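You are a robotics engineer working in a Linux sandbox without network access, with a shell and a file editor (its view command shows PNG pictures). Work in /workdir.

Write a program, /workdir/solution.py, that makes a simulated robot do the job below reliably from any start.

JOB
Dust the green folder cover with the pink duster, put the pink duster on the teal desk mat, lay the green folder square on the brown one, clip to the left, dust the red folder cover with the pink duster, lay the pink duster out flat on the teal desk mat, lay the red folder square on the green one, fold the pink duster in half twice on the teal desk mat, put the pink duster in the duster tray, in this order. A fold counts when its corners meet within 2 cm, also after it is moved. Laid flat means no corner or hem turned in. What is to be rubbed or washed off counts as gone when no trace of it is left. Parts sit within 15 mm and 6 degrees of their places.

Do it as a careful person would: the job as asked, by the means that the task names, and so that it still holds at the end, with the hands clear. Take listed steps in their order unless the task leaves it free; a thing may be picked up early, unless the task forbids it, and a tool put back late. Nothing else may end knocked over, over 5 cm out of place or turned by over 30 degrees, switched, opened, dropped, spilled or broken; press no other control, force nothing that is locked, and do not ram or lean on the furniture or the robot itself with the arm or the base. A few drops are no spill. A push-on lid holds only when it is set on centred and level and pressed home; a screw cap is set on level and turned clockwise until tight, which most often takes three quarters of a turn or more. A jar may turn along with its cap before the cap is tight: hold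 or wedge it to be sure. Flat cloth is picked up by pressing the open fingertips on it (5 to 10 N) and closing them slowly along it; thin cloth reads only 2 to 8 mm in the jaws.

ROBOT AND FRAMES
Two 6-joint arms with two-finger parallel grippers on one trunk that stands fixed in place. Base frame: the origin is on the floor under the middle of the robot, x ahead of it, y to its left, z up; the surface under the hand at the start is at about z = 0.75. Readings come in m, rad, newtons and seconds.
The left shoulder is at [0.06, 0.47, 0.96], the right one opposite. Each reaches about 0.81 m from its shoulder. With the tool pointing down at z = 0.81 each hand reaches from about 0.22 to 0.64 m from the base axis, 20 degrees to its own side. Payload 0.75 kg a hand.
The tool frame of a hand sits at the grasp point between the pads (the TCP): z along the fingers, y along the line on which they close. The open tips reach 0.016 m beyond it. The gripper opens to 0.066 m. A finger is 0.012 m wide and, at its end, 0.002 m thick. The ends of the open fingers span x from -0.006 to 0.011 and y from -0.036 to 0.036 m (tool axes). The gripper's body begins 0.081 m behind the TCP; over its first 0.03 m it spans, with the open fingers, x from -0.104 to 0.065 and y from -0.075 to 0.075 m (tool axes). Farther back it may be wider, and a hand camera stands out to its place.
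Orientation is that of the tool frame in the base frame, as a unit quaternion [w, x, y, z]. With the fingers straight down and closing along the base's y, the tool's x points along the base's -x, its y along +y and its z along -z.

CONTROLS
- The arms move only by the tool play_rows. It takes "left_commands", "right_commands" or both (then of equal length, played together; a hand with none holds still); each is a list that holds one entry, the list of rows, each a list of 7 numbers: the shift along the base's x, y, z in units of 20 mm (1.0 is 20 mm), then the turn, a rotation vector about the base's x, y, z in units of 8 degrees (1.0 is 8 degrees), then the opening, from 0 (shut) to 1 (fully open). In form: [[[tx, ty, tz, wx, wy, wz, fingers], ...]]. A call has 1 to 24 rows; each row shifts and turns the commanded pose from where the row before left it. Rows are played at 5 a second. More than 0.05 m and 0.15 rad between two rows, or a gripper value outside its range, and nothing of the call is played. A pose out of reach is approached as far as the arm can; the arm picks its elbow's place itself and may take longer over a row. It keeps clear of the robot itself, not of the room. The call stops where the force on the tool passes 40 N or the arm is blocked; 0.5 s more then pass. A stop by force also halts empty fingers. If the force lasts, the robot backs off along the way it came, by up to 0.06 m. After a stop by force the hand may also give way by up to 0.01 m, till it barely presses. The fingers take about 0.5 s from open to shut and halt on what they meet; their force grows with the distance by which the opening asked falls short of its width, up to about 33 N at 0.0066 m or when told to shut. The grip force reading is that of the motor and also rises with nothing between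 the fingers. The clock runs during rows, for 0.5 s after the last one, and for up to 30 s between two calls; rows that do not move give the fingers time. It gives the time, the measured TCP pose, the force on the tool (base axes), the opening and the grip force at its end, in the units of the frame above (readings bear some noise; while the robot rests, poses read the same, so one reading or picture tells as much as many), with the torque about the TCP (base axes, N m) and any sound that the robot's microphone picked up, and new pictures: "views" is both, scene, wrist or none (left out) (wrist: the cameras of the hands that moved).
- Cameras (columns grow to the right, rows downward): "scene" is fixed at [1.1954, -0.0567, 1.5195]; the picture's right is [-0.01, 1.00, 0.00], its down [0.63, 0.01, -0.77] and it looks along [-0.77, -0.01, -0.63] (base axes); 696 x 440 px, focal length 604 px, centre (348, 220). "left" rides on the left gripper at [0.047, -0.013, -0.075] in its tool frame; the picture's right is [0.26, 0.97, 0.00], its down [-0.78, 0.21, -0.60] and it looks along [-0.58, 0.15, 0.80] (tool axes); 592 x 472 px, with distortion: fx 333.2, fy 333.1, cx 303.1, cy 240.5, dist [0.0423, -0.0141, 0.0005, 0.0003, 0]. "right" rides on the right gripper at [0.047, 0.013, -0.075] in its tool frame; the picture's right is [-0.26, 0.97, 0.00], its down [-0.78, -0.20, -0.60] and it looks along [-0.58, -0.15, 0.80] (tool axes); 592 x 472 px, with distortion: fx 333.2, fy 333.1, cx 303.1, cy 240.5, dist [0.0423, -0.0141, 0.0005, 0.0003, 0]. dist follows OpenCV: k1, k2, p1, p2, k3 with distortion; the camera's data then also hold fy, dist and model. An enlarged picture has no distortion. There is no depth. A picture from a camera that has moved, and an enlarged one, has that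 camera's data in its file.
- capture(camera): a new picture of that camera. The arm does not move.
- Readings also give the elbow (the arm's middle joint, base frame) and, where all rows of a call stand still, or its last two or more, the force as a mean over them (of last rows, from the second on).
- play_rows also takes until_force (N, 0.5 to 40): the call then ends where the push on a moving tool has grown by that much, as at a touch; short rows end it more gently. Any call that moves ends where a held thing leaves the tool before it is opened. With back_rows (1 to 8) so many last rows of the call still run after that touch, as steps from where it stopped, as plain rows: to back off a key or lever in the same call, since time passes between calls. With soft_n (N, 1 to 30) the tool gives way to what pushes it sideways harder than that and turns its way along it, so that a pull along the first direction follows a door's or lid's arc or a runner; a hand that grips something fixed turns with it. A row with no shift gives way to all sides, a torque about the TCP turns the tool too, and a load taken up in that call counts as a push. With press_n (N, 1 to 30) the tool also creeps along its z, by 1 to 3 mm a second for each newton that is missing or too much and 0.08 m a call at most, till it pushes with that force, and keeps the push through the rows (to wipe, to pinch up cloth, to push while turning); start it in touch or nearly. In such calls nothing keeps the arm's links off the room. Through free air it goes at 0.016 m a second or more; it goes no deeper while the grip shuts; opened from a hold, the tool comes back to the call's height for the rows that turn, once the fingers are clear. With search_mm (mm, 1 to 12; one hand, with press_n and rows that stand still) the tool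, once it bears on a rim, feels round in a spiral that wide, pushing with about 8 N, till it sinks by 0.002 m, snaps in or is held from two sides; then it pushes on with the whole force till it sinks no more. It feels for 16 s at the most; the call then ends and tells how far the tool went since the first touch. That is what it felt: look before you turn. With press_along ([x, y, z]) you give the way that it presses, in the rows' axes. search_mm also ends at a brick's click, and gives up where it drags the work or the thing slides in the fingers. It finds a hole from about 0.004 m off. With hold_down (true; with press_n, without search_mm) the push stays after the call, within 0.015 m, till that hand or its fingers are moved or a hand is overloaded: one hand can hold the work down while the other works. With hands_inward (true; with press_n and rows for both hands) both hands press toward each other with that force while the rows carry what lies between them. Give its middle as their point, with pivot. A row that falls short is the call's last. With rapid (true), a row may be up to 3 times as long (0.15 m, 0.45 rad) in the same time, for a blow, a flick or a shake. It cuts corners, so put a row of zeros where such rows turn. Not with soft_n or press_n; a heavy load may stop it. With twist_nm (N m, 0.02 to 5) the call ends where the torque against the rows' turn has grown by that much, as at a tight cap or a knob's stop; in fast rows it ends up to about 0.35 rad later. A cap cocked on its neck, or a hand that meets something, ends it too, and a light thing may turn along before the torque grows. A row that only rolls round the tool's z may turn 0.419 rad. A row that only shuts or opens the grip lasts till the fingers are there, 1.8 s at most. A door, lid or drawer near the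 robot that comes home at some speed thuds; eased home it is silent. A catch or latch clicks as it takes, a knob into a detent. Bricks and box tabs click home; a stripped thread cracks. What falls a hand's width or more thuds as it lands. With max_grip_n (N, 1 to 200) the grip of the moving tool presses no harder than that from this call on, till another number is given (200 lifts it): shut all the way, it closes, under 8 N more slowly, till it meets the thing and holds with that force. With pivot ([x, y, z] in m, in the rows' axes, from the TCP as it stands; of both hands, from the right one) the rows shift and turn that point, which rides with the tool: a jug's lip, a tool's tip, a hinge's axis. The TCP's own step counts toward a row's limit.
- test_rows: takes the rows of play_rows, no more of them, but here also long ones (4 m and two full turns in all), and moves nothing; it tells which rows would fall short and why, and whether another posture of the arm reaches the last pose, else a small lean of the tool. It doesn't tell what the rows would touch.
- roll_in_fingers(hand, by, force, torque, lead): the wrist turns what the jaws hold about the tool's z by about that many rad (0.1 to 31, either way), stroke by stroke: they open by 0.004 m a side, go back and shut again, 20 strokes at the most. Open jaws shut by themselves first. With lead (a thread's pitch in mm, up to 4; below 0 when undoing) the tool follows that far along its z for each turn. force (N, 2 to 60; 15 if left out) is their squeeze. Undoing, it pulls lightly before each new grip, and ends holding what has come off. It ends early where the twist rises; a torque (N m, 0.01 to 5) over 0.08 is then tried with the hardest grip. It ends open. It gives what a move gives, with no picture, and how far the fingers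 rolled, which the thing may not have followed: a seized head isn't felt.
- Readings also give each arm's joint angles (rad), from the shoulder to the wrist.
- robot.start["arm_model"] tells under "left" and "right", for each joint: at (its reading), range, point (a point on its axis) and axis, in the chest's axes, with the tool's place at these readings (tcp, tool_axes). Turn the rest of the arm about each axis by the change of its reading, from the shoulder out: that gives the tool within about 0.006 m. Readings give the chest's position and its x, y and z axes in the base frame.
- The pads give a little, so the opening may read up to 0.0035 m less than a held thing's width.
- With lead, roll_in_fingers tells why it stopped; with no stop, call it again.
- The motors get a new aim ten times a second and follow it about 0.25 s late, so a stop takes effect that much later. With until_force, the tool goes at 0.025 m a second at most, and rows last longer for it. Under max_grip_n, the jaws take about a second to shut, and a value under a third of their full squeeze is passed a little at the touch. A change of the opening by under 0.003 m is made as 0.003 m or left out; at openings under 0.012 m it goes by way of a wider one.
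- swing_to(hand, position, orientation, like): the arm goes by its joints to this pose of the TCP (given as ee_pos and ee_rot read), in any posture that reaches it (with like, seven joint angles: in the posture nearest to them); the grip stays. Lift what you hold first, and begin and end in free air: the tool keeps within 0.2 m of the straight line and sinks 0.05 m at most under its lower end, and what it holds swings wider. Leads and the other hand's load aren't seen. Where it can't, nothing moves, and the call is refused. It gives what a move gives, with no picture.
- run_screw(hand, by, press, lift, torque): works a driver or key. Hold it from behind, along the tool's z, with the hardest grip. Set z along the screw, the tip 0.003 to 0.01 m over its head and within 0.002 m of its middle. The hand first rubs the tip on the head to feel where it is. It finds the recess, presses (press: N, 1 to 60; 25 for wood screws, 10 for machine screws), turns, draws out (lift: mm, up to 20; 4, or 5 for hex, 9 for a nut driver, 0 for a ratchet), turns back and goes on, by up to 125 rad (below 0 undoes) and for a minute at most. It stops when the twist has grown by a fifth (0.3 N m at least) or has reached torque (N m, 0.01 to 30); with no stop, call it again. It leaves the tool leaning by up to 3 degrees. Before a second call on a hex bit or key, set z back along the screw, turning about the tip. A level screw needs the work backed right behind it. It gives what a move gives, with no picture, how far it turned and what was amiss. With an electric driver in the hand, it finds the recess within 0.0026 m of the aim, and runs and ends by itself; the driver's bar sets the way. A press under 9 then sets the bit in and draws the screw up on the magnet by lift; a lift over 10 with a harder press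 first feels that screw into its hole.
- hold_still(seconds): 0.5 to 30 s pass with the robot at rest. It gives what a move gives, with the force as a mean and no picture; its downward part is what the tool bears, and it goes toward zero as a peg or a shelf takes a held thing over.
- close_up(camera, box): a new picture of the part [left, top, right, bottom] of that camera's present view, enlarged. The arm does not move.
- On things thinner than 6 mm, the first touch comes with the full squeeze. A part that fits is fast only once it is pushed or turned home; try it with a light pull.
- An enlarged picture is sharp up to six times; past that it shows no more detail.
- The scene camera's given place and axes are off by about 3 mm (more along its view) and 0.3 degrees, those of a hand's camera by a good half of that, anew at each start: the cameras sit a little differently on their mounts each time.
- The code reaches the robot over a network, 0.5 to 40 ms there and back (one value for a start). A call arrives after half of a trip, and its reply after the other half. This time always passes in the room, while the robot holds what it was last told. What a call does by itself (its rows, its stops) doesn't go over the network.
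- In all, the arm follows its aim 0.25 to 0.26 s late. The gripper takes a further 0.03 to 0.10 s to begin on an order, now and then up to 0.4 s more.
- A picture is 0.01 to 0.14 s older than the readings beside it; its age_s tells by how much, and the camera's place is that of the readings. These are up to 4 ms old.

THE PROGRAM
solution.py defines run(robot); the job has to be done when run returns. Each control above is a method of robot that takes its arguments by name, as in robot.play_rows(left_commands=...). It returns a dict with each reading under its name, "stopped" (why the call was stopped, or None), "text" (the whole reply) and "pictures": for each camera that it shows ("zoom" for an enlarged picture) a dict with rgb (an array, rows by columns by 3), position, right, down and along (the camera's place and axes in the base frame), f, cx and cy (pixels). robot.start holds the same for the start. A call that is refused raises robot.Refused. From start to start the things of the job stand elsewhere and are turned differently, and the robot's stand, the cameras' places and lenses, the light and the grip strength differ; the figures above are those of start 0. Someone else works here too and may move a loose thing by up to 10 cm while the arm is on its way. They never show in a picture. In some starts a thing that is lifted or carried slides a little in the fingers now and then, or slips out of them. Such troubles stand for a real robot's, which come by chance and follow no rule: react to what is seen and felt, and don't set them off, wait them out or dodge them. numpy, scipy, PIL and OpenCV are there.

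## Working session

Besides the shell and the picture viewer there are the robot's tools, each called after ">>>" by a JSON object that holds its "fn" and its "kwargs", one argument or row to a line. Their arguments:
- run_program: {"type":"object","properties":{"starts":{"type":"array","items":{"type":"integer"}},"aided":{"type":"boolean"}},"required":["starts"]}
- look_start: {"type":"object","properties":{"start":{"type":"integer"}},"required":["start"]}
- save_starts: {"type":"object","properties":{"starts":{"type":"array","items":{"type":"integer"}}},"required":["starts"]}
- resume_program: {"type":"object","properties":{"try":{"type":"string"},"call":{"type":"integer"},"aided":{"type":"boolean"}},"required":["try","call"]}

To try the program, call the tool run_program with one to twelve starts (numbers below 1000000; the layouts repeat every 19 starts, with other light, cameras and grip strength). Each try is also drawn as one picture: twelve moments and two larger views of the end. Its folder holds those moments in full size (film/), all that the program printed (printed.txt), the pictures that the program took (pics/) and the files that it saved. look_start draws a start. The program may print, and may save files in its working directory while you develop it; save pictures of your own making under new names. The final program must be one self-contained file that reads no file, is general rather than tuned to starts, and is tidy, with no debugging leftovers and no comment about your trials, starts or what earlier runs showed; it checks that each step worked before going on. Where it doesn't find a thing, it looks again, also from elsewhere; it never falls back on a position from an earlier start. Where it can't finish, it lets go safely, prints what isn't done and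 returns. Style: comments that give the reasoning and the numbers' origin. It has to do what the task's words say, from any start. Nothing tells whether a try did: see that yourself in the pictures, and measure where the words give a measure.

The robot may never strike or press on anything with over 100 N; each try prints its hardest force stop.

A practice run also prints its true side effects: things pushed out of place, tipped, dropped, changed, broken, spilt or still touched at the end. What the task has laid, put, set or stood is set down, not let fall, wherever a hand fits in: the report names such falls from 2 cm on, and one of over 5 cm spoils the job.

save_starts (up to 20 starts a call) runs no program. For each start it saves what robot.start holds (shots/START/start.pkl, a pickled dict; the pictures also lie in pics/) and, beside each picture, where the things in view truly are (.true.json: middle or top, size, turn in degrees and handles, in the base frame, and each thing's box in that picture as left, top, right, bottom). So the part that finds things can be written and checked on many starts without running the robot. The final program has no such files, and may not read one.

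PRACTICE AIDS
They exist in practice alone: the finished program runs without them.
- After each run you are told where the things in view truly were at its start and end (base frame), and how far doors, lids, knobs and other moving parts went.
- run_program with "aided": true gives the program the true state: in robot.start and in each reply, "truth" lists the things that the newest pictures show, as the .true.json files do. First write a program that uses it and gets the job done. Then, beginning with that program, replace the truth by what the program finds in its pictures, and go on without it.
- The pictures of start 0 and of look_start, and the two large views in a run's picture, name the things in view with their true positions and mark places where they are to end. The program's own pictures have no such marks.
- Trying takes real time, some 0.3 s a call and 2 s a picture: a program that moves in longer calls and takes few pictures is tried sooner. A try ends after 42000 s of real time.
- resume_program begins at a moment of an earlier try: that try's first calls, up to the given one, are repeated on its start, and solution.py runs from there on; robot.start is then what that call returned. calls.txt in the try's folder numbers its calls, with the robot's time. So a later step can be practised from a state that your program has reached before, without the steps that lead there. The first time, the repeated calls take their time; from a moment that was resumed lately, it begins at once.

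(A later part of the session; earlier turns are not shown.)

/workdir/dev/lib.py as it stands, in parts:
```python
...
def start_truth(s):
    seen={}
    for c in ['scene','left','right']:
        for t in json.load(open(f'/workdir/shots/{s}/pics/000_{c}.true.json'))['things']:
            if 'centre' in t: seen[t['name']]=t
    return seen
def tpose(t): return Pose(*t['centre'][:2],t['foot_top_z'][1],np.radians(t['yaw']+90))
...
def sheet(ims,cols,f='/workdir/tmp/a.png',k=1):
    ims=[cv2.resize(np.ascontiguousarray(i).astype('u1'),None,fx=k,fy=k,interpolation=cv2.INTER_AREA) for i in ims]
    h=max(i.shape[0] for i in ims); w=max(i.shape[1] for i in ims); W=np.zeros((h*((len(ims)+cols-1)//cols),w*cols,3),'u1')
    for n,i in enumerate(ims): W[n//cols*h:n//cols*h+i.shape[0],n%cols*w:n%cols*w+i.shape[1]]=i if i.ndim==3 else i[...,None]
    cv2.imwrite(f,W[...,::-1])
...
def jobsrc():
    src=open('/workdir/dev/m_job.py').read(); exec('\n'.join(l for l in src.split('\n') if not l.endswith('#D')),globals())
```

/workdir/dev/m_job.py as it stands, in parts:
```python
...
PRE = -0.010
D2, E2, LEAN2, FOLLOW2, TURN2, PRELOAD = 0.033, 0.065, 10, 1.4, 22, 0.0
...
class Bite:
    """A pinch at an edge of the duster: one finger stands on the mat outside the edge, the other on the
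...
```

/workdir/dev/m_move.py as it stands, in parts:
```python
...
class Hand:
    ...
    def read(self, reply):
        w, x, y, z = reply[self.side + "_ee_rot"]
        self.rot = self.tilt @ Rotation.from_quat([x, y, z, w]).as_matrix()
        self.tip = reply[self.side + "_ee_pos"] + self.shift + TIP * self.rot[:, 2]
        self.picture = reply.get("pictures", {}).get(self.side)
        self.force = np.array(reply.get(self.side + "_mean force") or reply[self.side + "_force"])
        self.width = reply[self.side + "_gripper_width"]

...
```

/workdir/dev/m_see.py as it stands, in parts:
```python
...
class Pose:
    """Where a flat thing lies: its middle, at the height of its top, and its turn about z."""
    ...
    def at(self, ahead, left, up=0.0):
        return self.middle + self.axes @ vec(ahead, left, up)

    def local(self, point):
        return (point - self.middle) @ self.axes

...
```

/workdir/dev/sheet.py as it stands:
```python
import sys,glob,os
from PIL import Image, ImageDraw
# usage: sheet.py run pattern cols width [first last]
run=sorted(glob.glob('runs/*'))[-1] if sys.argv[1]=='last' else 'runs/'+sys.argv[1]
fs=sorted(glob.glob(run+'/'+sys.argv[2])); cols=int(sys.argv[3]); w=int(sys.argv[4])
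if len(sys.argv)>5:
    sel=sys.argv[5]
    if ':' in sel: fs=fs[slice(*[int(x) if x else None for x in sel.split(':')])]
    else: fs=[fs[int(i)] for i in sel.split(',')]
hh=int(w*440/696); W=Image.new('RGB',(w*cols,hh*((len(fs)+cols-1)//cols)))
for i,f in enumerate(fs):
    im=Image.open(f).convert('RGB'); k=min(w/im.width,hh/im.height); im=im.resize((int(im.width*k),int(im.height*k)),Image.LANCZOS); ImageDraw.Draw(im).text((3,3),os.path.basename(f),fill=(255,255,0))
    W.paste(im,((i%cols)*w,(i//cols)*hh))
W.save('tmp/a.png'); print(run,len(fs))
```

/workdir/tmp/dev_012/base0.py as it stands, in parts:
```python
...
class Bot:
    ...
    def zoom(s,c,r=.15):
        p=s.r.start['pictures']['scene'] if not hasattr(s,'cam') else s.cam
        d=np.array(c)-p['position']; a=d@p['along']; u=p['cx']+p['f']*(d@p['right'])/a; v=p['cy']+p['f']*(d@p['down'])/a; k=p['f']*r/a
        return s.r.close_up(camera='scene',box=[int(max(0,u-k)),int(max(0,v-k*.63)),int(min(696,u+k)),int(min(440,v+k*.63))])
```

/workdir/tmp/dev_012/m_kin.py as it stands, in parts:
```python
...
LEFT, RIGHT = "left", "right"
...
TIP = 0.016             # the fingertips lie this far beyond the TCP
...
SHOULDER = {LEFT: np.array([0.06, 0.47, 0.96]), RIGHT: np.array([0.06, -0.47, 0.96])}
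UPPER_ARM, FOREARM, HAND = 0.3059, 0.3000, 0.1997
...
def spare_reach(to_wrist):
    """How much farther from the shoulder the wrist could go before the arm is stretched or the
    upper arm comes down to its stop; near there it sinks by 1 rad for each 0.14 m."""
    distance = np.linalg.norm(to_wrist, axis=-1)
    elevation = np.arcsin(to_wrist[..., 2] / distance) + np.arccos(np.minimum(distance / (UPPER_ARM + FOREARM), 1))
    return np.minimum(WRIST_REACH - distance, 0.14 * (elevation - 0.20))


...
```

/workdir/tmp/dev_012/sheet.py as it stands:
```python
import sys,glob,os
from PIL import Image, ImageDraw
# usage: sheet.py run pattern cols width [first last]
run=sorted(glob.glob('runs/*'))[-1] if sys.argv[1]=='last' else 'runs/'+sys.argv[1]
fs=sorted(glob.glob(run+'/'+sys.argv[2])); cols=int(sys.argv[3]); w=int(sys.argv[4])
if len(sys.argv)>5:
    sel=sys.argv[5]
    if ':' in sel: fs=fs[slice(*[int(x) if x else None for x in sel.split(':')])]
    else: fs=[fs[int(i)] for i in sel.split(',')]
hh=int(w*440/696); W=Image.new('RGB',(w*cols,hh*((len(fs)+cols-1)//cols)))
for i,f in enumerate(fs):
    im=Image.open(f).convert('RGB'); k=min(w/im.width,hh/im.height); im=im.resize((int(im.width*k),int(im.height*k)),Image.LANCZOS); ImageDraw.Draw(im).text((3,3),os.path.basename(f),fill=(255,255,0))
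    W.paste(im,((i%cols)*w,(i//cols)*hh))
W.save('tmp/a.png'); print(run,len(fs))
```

```bash
cd /workdir; cat dev/cov.py | head -40; for s in 0 13 6 10; do echo "== $s"; grep -E "^(wipe|go|dust)|## wiped|### dust" runs/012_start$s/trace.txt | grep -v " r \[" | cut -c1-130 | head -12; done
```

```text
# rectified covers: usage cov.py colour RUN:file:x,y,yawdeg ...
exec(open('/workdir/dev/lib.py').read())
def rect(f,pose,cell=.001):
    v=View(loadpic(f)); P=Plan(pose,-.2,.2,-.14,.14,cell)
    return np.nan_to_num(np.stack([v.sample(v.rgb[...,c],P.points) for c in range(3)],-1))
== 0
== 13
== 6
== 10
wipe:700 t=17.9 l [329 -141 1057] e=[3 -7 -23] ln=40 F=[0 1 -5] w=2.5 g=27 
wipe:701 t=21.9 l [409 118 838] e=[-2 -1 0] ln=0 F=[-7 7 1] w=2.5 g=27 
wipe:703 t=23.0 l [425 111 822] e=[-5 -8 9] ln=1 F=[-10 7 11] w=1.8 g=27 
wipe:706 t=28.1 l [521 118 822] e=[-7 -15 9] ln=2 F=[-16 8 9] w=1.8 g=27 
## wiped green [385, 102, 806] 1.0 0
## wiped red f [386, 130, 792] 0.0 0
## wiped duste [385, 114, 767] 0.0 0
wipe:706 t=32.6 l [521 59 823] e=[-8 -15 10] ln=10 F=[-15 9 10] w=1.8 g=27 
## wiped green [386, 102, 806] 1.0 0
## wiped red f [386, 130, 792] 0.0 0
## wiped duste [385, 114, 767] 0.0 0
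wipe:706 t=37.2 l [521 -2 823] e=[-9 -17 10] ln=21 F=[-14 11 9] w=1.4 g=27 
```

```bash
cd /workdir; for f in $(grep -l "^wipe" runs/012*/trace.txt); do echo "== $f"; grep -E "^(wipe)|## wiped (green|red)|### dust" $f | grep -v " r \[" | cut -c1-100 | awk 'NR<=4 || /wipe:706/ || (/wiped/ && (++n%6==5))' | head -16; done; ls runs/012_start10/pics | head -40 | tr '\n' ' '
```

```text
== runs/012_start10/trace.txt
wipe:700 t=17.9 l [329 -141 1057] e=[3 -7 -23] ln=40 F=[0 1 -5] w=2.5 g=27 
wipe:701 t=21.9 l [409 118 838] e=[-2 -1 0] ln=0 F=[-7 7 1] w=2.5 g=27 
wipe:703 t=23.0 l [425 111 822] e=[-5 -8 9] ln=1 F=[-10 7 11] w=1.8 g=27 
wipe:706 t=28.1 l [521 118 822] e=[-7 -15 9] ln=2 F=[-16 8 9] w=1.8 g=27 
wipe:706 t=32.6 l [521 59 823] e=[-8 -15 10] ln=10 F=[-15 9 10] w=1.8 g=27 
wipe:706 t=37.2 l [521 -2 823] e=[-9 -17 10] ln=21 F=[-14 11 9] w=1.4 g=27 
== runs/012_start11/trace.txt
wipe:700 t=26.7 l [355 42 1077] e=[-2 -1 -3] ln=11 F=[-7 11 -7] w=2.4 g=30 
wipe:701 t=30.6 l [525 285 837] e=[-10 1 -1] ln=2 F=[-9 2 0] w=2.4 g=30 
wipe:703 t=31.8 l [549 280 823] e=[-7 -4 9] ln=1 F=[-11 3 10] w=2.4 g=30 
wipe:706 t=37.0 l [647 290 821] e=[-7 -7 6] ln=6 F=[-17 3 7] w=2.4 g=29 
wipe:706 t=41.8 l [649 228 820] e=[-5 -9 5] ln=11 F=[-16 6 6] w=2.4 g=29 
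wipe:706 t=46.4 l [648 171 819] e=[-7 -8 5] ln=18 F=[-16 6 8] w=2.4 g=29 
## wiped green [504, 257, 806] 0.0 0
wipe:706 t=107.9 l [607 314 816] e=[-9 -13 17] ln=4 F=[-12 2 15] w=2.4 g=26 
== runs/012_start2/trace.txt
wipe:700 t=22.0 l [356 46 1081] e=[-1 -1 1] ln=9 F=[-9 13 -7] w=2.5 g=28 
wipe:701 t=26.0 l [478 289 842] e=[-9 0 4] ln=2 F=[-10 3 2] w=2.5 g=28 
wipe:703 t=27.1 l [501 288 825] e=[-6 -1 13] ln=1 F=[-12 4 10] w=3.4 g=28 
wipe:706 t=32.2 l [601 301 821] e=[-4 -3 9] ln=2 F=[-17 3 7] w=2.5 g=28 
wipe:706 t=37.1 l [601 239 821] e=[-5 -6 9] ln=1 F=[-4 0 6] w=2.5 g=29 
wipe:706 t=41.7 l [601 180 820] e=[-6 -6 7] ln=7 F=[-17 7 7] w=2.5 g=28 
## wiped green [463, 271, 806] 1.0 0
wipe:706 t=56.8 l [554 328 821] e=[-8 -5 8] ln=2 F=[-11 2 7] w=2.5 g=29 
wipe:706 t=57.7 l [599 329 821] e=[-5 -5 8] ln=2 F=[-16 2 7] w=2.5 g=28 
wipe:706 t=62.9 l [310 190 821] e=[-2 11 8] ln=1 F=[-5 8 7] w=2.5 g=29 
wipe:706 t=65.1 l [599 182 820] e=[-9 -4 7] ln=8 F=[-17 7 7] w=2.2 g=28 
## wiped green [464, 271, 806] 1.0 0
== runs/012_start8/trace.txt
wipe:700 t=16.2 l [369 40 1079] e=[0 -1 -1] ln=14 F=[-10 14 -9] w=2.3 g=33 
wipe:701 t=20.2 l [458 258 840] e=[-8 0 2] ln=2 F=[-9 5 1] w=2.3 g=33 
wipe:703 t=21.5 l [480 255 820] e=[-6 -4 13] ln=1 F=[-11 4 14] w=3.9 g=33 
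wipe:706 t=26.4 l [576 270 817] e=[-7 -8 10] ln=1 F=[-16 4 9] w=2.6 g=33 
wipe:706 t=30.9 l [579 210 817] e=[-7 -9 9] ln=2 F=[-17 7 8] w=2.6 g=33 
wipe:706 t=35.5 l [582 150 817] e=[-8 -9 9] ln=8 F=[-16 9 7] w=2.6 g=32 
## wiped green [440, 226, 806] 4.0 0
wipe:706 t=50.4 l [531 299 817] e=[-8 -5 10] ln=1 F=[-12 3 8] w=2.6 g=33 
wipe:706 t=51.3 l [574 301 817] e=[-8 -6 10] ln=1 F=[-15 3 8] w=2.3 g=33 
wipe:706 t=56.4 l [301 146 817] e=[4 7 10] ln=0 F=[-4 10 10] w=2.3 g=33 
wipe:706 t=58.6 l [584 149 817] e=[-7 -11 10] ln=8 F=[-16 9 8] w=2.6 g=33 
## wiped green [507, 228, 806] 16.0 0
000_left.json 000_left.png 000_right.json 000_right.png 000_scene.json 000_scene.png 002_scene.json 002_scene.png 003_zoom.json 003_zoom.png 004_zoom.json 004_zoom.png 005_scene.json 005_scene.png 006_zoom.json 006_zoom.png 007_zoom.json 007_zoom.png 008_left.json 008_left.png 008_right.json 008_right.png 009_zoom.json 009_zoom.png 017_zoom.json 017_zoom.png 018_left.json 018_left.png 018_right.json 018_right.png 019_zoom.json 019_zoom.png 026_zoom.json 026_zoom.png 028_zoom.json 028_zoom.png 033_scene.json 033_scene.png 034_zoom.json 034_zoom.png 
```

```bash
cd /workdir
cat > /workdir/tmp/e3.py <<'E'
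exec(open('/workdir/dev/lib.py').read()); jobsrc()
class H(Hand):
    def __init__(s,side): s.side=side; s.tilt=np.eye(3); s.shift=np.zeros(3)
R,L=H(RIGHT),H(LEFT)
ln=lambda r:int(np.degrees(np.arccos(-r[2,2])))
for s in sorted(range(19),key=lambda s:tuple(np.round(start_truth(s)['teal desk mat']['centre'][1::-1],2))):
    T=start_truth(s); mat=tpose(T['teal desk mat']); g=tpose(T['green folder']); out=[]
    for th,dx,dy in((0,-.062,-.03),(0,-.09,-.035),(15,-.06,-.03),(25,-.04,-.025),(25,-.055,-.035)):
        st=Pose(*mat.at(dx,dy),np.radians(th)); e=st.at(0,.1485)
        b=Bite(R,e,-st.left,th,.036,.006,16)
        sp=spare_reach(b.tip-(TIP+HAND)*b.rot[:,2]-SHOULDER[RIGHT]); out.append(f"{ln(b.rot)}/{np.degrees(np.arcsin(abs(b.rot[2,1]))):.0f}/{sp*1000:.0f}")
    print(s,np.round(mat.middle[:2]*1000),round(np.degrees(mat.yaw),1),'green',np.round((g.middle-mat.middle)[:2]*1000),*out)
E
python tmp/e3.py; ls runs/015_start1145/ | tr '\n' ' '; ls runs/015_start1145/pics | tail -32 | grep png | tr '\n' ' '
```

```text
10 [ 444. -243.] 2.0 green [-59. 345.] 15/16/56 15/16/65 15/16/70 15/16/74 15/16/80
6 [ 458. -195.] 1.0 green [-47. 366.] 15/16/34 15/16/45 15/16/50 15/16/56 15/16/62
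9 [ 449. -194.] 2.0 green [  2. 358.] 15/16/37 15/16/47 15/16/53 15/16/57 15/16/64
4 [ 430. -185.] 0.0 green [-44. 336.] 15/16/38 15/16/48 15/16/53 15/16/58 15/16/64
14 [ 430. -185.] 0.0 green [-28. 352.] 15/16/38 15/16/48 15/16/53 15/16/58 15/16/64
3 [ 441. -138.] 2.0 green [ -5. 354.] 17/16/15 15/16/22 15/16/30 15/16/37 15/16/45
5 [ 470. -140.] 1.0 green [-71. 328.] 20/16/14 16/16/15 15/16/19 15/16/29 15/16/38
15 [ 480. -135.] 0.0 green [-41. 361.] 23/16/13 18/16/14 16/16/14 15/16/21 15/16/33
12 [484. -95.] -2.0 green [ -3. 352.] 40/16/8 32/16/11 22/16/14 18/16/14 16/16/14
16 [479. -87.] 1.0 green [-55. 360.] 43/16/7 33/16/11 23/16/14 19/16/14 17/16/14
1 [489. -88.] -1.0 green [-45. 359.] 18/4/10 35/16/9 24/16/14 20/16/14 17/16/14
0 [499. -87.] 0.0 green [-55. 336.] 18/2/10 38/16/8 25/16/13 21/16/15 18/16/14
8 [497. -86.] 0.0 green [-58. 313.] 19/3/11 38/16/8 25/16/13 21/16/15 18/16/14
17 [502. -92.] -1.0 green [-11. 354.] 18/3/10 36/16/9 25/16/14 20/16/14 18/16/15
18 [511. -87.] 1.0 green [-52. 358.] 19/1/11 40/16/8 27/16/14 22/16/14 19/16/15
13 [556. -89.] 2.0 green [-57. 345.] 25/3/11 19/1/10 33/16/11 27/16/14 23/16/15
2 [480. -85.] 0.0 green [-17. 357.] 17/4/10 34/16/10 23/16/13 19/16/14 17/16/15
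7 [480. -85.] 0.0 green [-22. 337.] 17/4/10 34/16/10 23/16/13 19/16/14 17/16/15
11 [480. -85.] 0.0 green [ 24. 342.] 17/4/10 34/16/10 23/16/13 19/16/14 17/16/15
calls.txt film film.png pics printed.txt solution.py trace.txt v001_findbrown_right.pkl v001_findbrown_right.png v002_findgreen_right.pkl v002_findgreen_right.png v003_findgreen_right.pkl v003_findgreen_right.png v004_findgreen_right.pkl v004_findgreen_right.png v005_findgreen_right.pkl v005_findgreen_right.png v006_findgreen_right.pkl v006_findgreen_right.png v007_findgreen_right.pkl v007_findgreen_right.png v008_findgreen_right.pkl v008_findgreen_right.png v009_findgreen_right.pkl v009_findgreen_right.png v010_wrist_left.pkl v010_wrist_left.png v011_wrist_right.pkl v011_wrist_right.png v012_bottom_left.pkl v012_bottom_left.png v013_bottom_right.pkl v013_bottom_right.png v014_fold1_left.pkl v014_fold1_left.png v015_fold1_right.pkl v015_fold1_right.png v016_low_right.pkl v016_low_right.png v017_low_right.pkl v017_low_right.png v018_over_right.pkl v018_over_right.png v019_inspectA_right.pkl v019_inspectA_right.png 189_zoom.png 190_right.png 193_zoom.png 195_zoom.png 196_right.png 197_zoom.png 199_zoom.png 200_zoom.png 203_zoom.png 204_right.png 207_zoom.png 209_zoom.png 210_right.png 212_zoom.png 213_scene.png 214_zoom.png 
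```

```bash
cd /workdir; python - <<'E'
exec(open('/workdir/dev/lib.py').read())
ims=[]
for s in (1017,1145,1153,1155):
    for tag in('over','inspectA'):
        f=sorted(glob.glob(f'runs/015_start{s}/v*_{tag}_right.png'))[0]; ims.append(cv2.imread(f)[...,::-1])
sheet(ims[0::2]+ims[1::2],4,k=.8)
E
```

```text
(no output)
```

View /workdir/tmp/a.png

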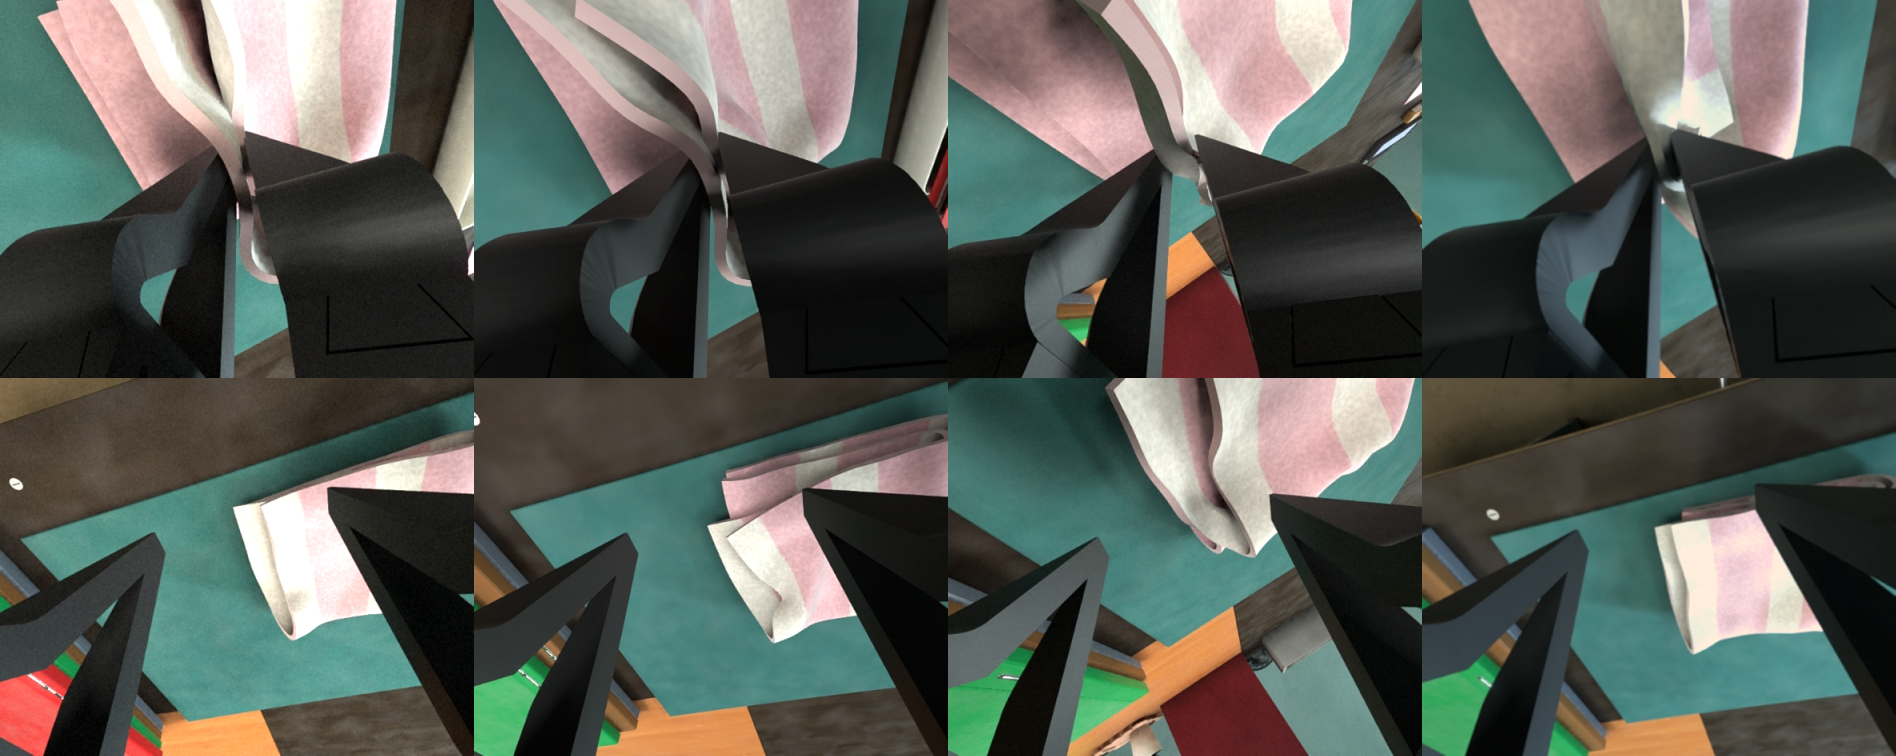

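```bash
cd /workdir; grep -h -o "left the tool[^;]\{0,60\}" runs/*/trace.txt | sort | uniq -c | head; grep -l "left the tool" runs/*/trace.txt | tr '\n' ' '; grep -h "moved?" runs/015*/trace.txt | awk '{print $3,$4,$5,$6}' | sort | uniq -c | sort -rn | head -12; head -5 runs/015_start1146/calls.txt | cut -c1-200; grep -h "stopped in" runs/015*/trace.txt | grep -v Blocked | cut -c1-150 | awk '{print $1}' | sort | uniq -c; python dev/sheet.py runs/015_start1145 'pics/*zoom.png' 4 420 -8:-4
```

```text
     32 left the tool
runs/008_start0/trace.txt runs/008_start13/trace.txt runs/008_start4/trace.txt runs/008_start6/trace.txt runs/010_start8/trace.txt runs/011_start5/trace.txt runs/012_start0/trace.txt runs/012_start10/trace.txt runs/012_start3/trace.txt runs/012_start6/trace.txt runs/012_start9/trace.txt runs/015_start1143/trace.txt      23 green [0 0 0]
     13 teal [0 0 0]
      2 red [0 0 0]
      1 green [0 1 0]
1 3.8 s play_rows
2 3.8 s capture
3 4.0 s close_up
4 4.1 s close_up
5 4.2 s close_up
      8 hover:771
      6 pinch:780
      4 pinch:783
      6 put_folder:979
      1 put_folder:981Traceback (most recent call last):
    fh = fp.fileno()
         ^^^^^^^^^
AttributeError: '_idat' object has no attribute 'fileno'

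During handling of the above exception, another exception occurred:

Traceback (most recent call last):
  File "/workdir/dev/sheet.py", line 14, in <module>
    W.save('tmp/a.png'); print(run,len(fs))
    ~~~~~~^^^^^^^^^^^^^
ValueError: cannot write empty image
```

View /workdir/tmp/a.png

```bash
cd /workdir; grep -h "stopped in" runs/015*/trace.txt | grep -E "^(hover|pinch)" | cut -c1-190 | head -8; grep -l "^hover.*stopped" runs/015*/trace.txt; ls runs/015_start1145/pics/*zoom.png | tail -9 | tr '\n' ' '; python - <<'E'
exec(open('/workdir/dev/lib.py').read())
fs=sorted(glob.glob('runs/015_start1145/pics/*zoom.png'))[-7:-3]
sheet([cv2.resize(i,None,fx=440/i.shape[1],fy=440/i.shape[1]) for i in [cv2.imread(f)[...,::-1] for f in fs]],4)
E
```

```text
pinch:780 t=65.9 l [376 46 762] e=[0 0 0] ln=9 F=[0 2 -2] w=32.3 g=0  stopped in row 3 (right hand): the force on the tool passed its limit at 44 N (the reading
pinch:780 t=65.9 r [434 -211 785] e=[0 0 0] ln=10 F=[-3 -2 3] w=31.8 g=0  stopped in row 3 (right hand): the force on the tool passed its limit at 44 N (the reading
pinch:780 t=75.9 l [369 39 781] e=[0 0 0] ln=9 F=[5 -7 0] w=35.9 g=0  stopped in row 3 (right hand): the force on the tool passed its limit at 44 N (the reading
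pinch:780 t=75.9 r [407 -207 800] e=[0 0 0] ln=12 F=[2 1 3] w=35.9 g=0  stopped in row 3 (right hand): the force on the tool passed its limit at 44 N (the reading
hover:771 t=62.7 l [256 115 976] e=[0 0 0] ln=4 F=[6 -8 2] w=66.1 g=0  stopped in row 6 (right hand): the force on the tool passed its limit at 48 N (the readingleft hand out of reach approa
hover:771 t=62.7 r [257 -118 977] e=[0 0 0] ln=5 F=[6 8 1] w=65.8 g=0  stopped in row 6 (right hand): the force on the tool passed its limit at 48 N (the readingleft hand out of reach approa
pinch:783 t=184.1 l [308 -23 757] e=[0 0 0] ln=9 F=[-1 2 8] w=15.7 g=4  stopped in row 6 (left hand): the held thing left the tool; the commanded pose is now the 
pinch:783 t=184.1 r [317 -275 758] e=[0 0 0] ln=9 F=[0 0 8] w=14.6 g=3  stopped in row 6 (left hand): the held thing left the tool; the commanded pose is now the 
runs/015_start1142/trace.txt
runs/015_start1144/trace.txt
runs/015_start1146/trace.txt
runs/015_start1151/trace.txt
runs/015_start1145/pics/195_zoom.png runs/015_start1145/pics/197_zoom.png runs/015_start1145/pics/199_zoom.png runs/015_start1145/pics/200_zoom.png runs/015_start1145/pics/203_zoom.png runs/015_start1145/pics/207_zoom.png runs/015_start1145/pics/209_zoom.png runs/015_start1145/pics/212_zoom.png runs/015_start1145/pics/214_zoom.png 
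```

View /workdir/tmp/a.png

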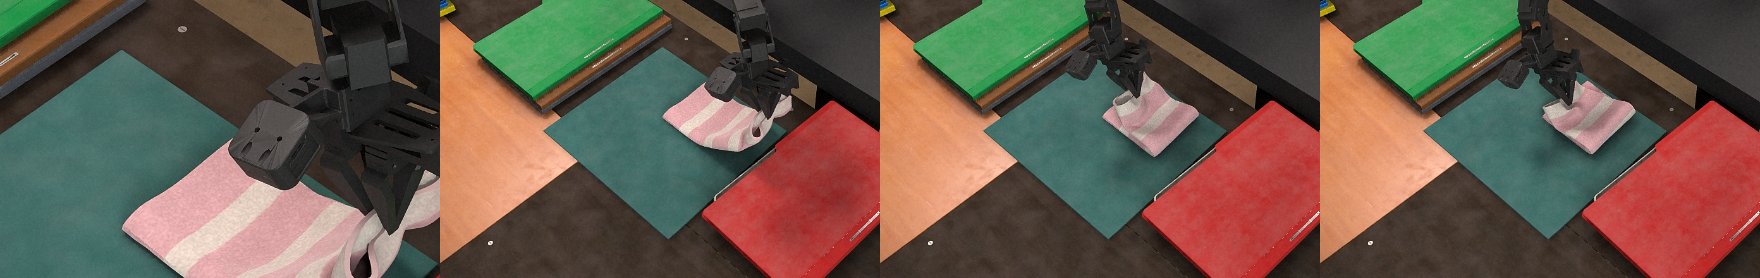

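```bash
cd /workdir
cat > tmp/e4.py <<'E'
import numpy as np
np.set_printoptions(linewidth=200)
U,V0,V1=.154,-.081,.077
def full():
    r=[]
    lanes=np.linspace(V1,V0,6)
    for i,v in enumerate(lanes): r+=[(U*(-1)**i,v),(-U*(-1)**i,v)]
    for u,v in ((U,V0),(U,V1),(-U,V1),(-U,V0),(U,V0)):
        r+=[(u,v)]+[(u-np.sign(u)*.045,v),(u,v-np.sign(v)*.045),(u,v)]*2*(len(r)<36)
    return r
def dose(route,half,off,lag=.008):
    p=np.array(route[0]); pts=[p.copy()]
    for a,b in zip(route,route[1:]):
        for t in np.linspace(0,1,60)[1:]:
            q=np.array(a)*(1-t)+np.array(b)*t; d=np.linalg.norm(q-p)
            if d>lag: p=q+(p-q)*lag/d
            pts.append(p.copy())
    pts=np.array(pts)+off; ds=np.r_[0,np.linalg.norm(np.diff(pts,axis=0),axis=1)]
    cu=(np.arange(10)-4.5)*.0365; cv=-.110+(np.arange(6)+.5)*.0341
    return np.array([[ds[(abs(pts[:,0]-u)<half)&(abs(pts[:,1]-v)<half)].sum() for u in cu] for v in cv])*1000,ds.sum()
r=full(); print(len(r))
for half,off in((.042,(0,0)),(.042,(.012,.012)),(.035,(.008,.008))):
    d,L=dose(r,half,np.array(off)); print(half,off,round(L,2)); print(d.astype(int))
E
python tmp/e4.py; python - <<'E'
exec(open('/workdir/dev/lib.py').read())
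for s in range(19):
    T=start_truth(s); g,r=tpose(T['green folder']),tpose(T['red folder']); print(np.round(g.local(r.middle)[:2]*1000).astype(int),round(np.degrees(r.yaw-g.yaw)),end=' ')
E
```

```text
41
0.042 (0, 0) 3.79
[[270 378 259 167 167 167 167 259 334 226]
 [389 570 426 334 334 334 334 426 569 387]
 [332 442 278 250 250 250 250 278 422 312]
 [260 370 250 250 250 250 250 250 384 275]
 [415 596 426 334 334 334 334 426 601 420]
 [340 484 342 250 250 250 250 342 486 341]]
0.042 (0.012, 0.012) 3.79
[[125 274 265 167 167 167 167 196 285 212]
 [275 481 398 250 250 250 250 279 513 404]
 [302 432 253 167 167 167 167 183 426 353]
 [169 242 166 167 167 167 167 167 303 230]
 [271 399 251 167 167 167 167 181 434 361]
 [258 464 399 250 250 250 250 279 540 430]]
0.035 (0.008, 0.008) 3.79
[[ 97 244 203 135 135 135 135 148 247 144]
 [243 463 299 203 203 203 203 216 476 337]
 [216 330 167 135 135 135 135 135 354 281]
 [120 193 135 135 135 135 135 135 231 158]
 [223 354 184 135 135 135 135 135 383 302]
 [217 437 299 203 203 203 203 216 487 348]]
[ 1 28] -1 [ 1 28] -1 [ 0 28] -1 [ 0 28] -1 [ 0 28] -1 [ 1 28] -1 [ 2 28] -1 [ 0 28] -1 [ 1 28] -1 [-1 28] -1 [ 0 28] -1 [ 0 28] -1 [ 1 28] -1 [ 0 28] -1 [ 0 28] -1 [ 0 28] -1 [ 0 28] -1 [ 1 28] -1 [ 0 28] -1 
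```

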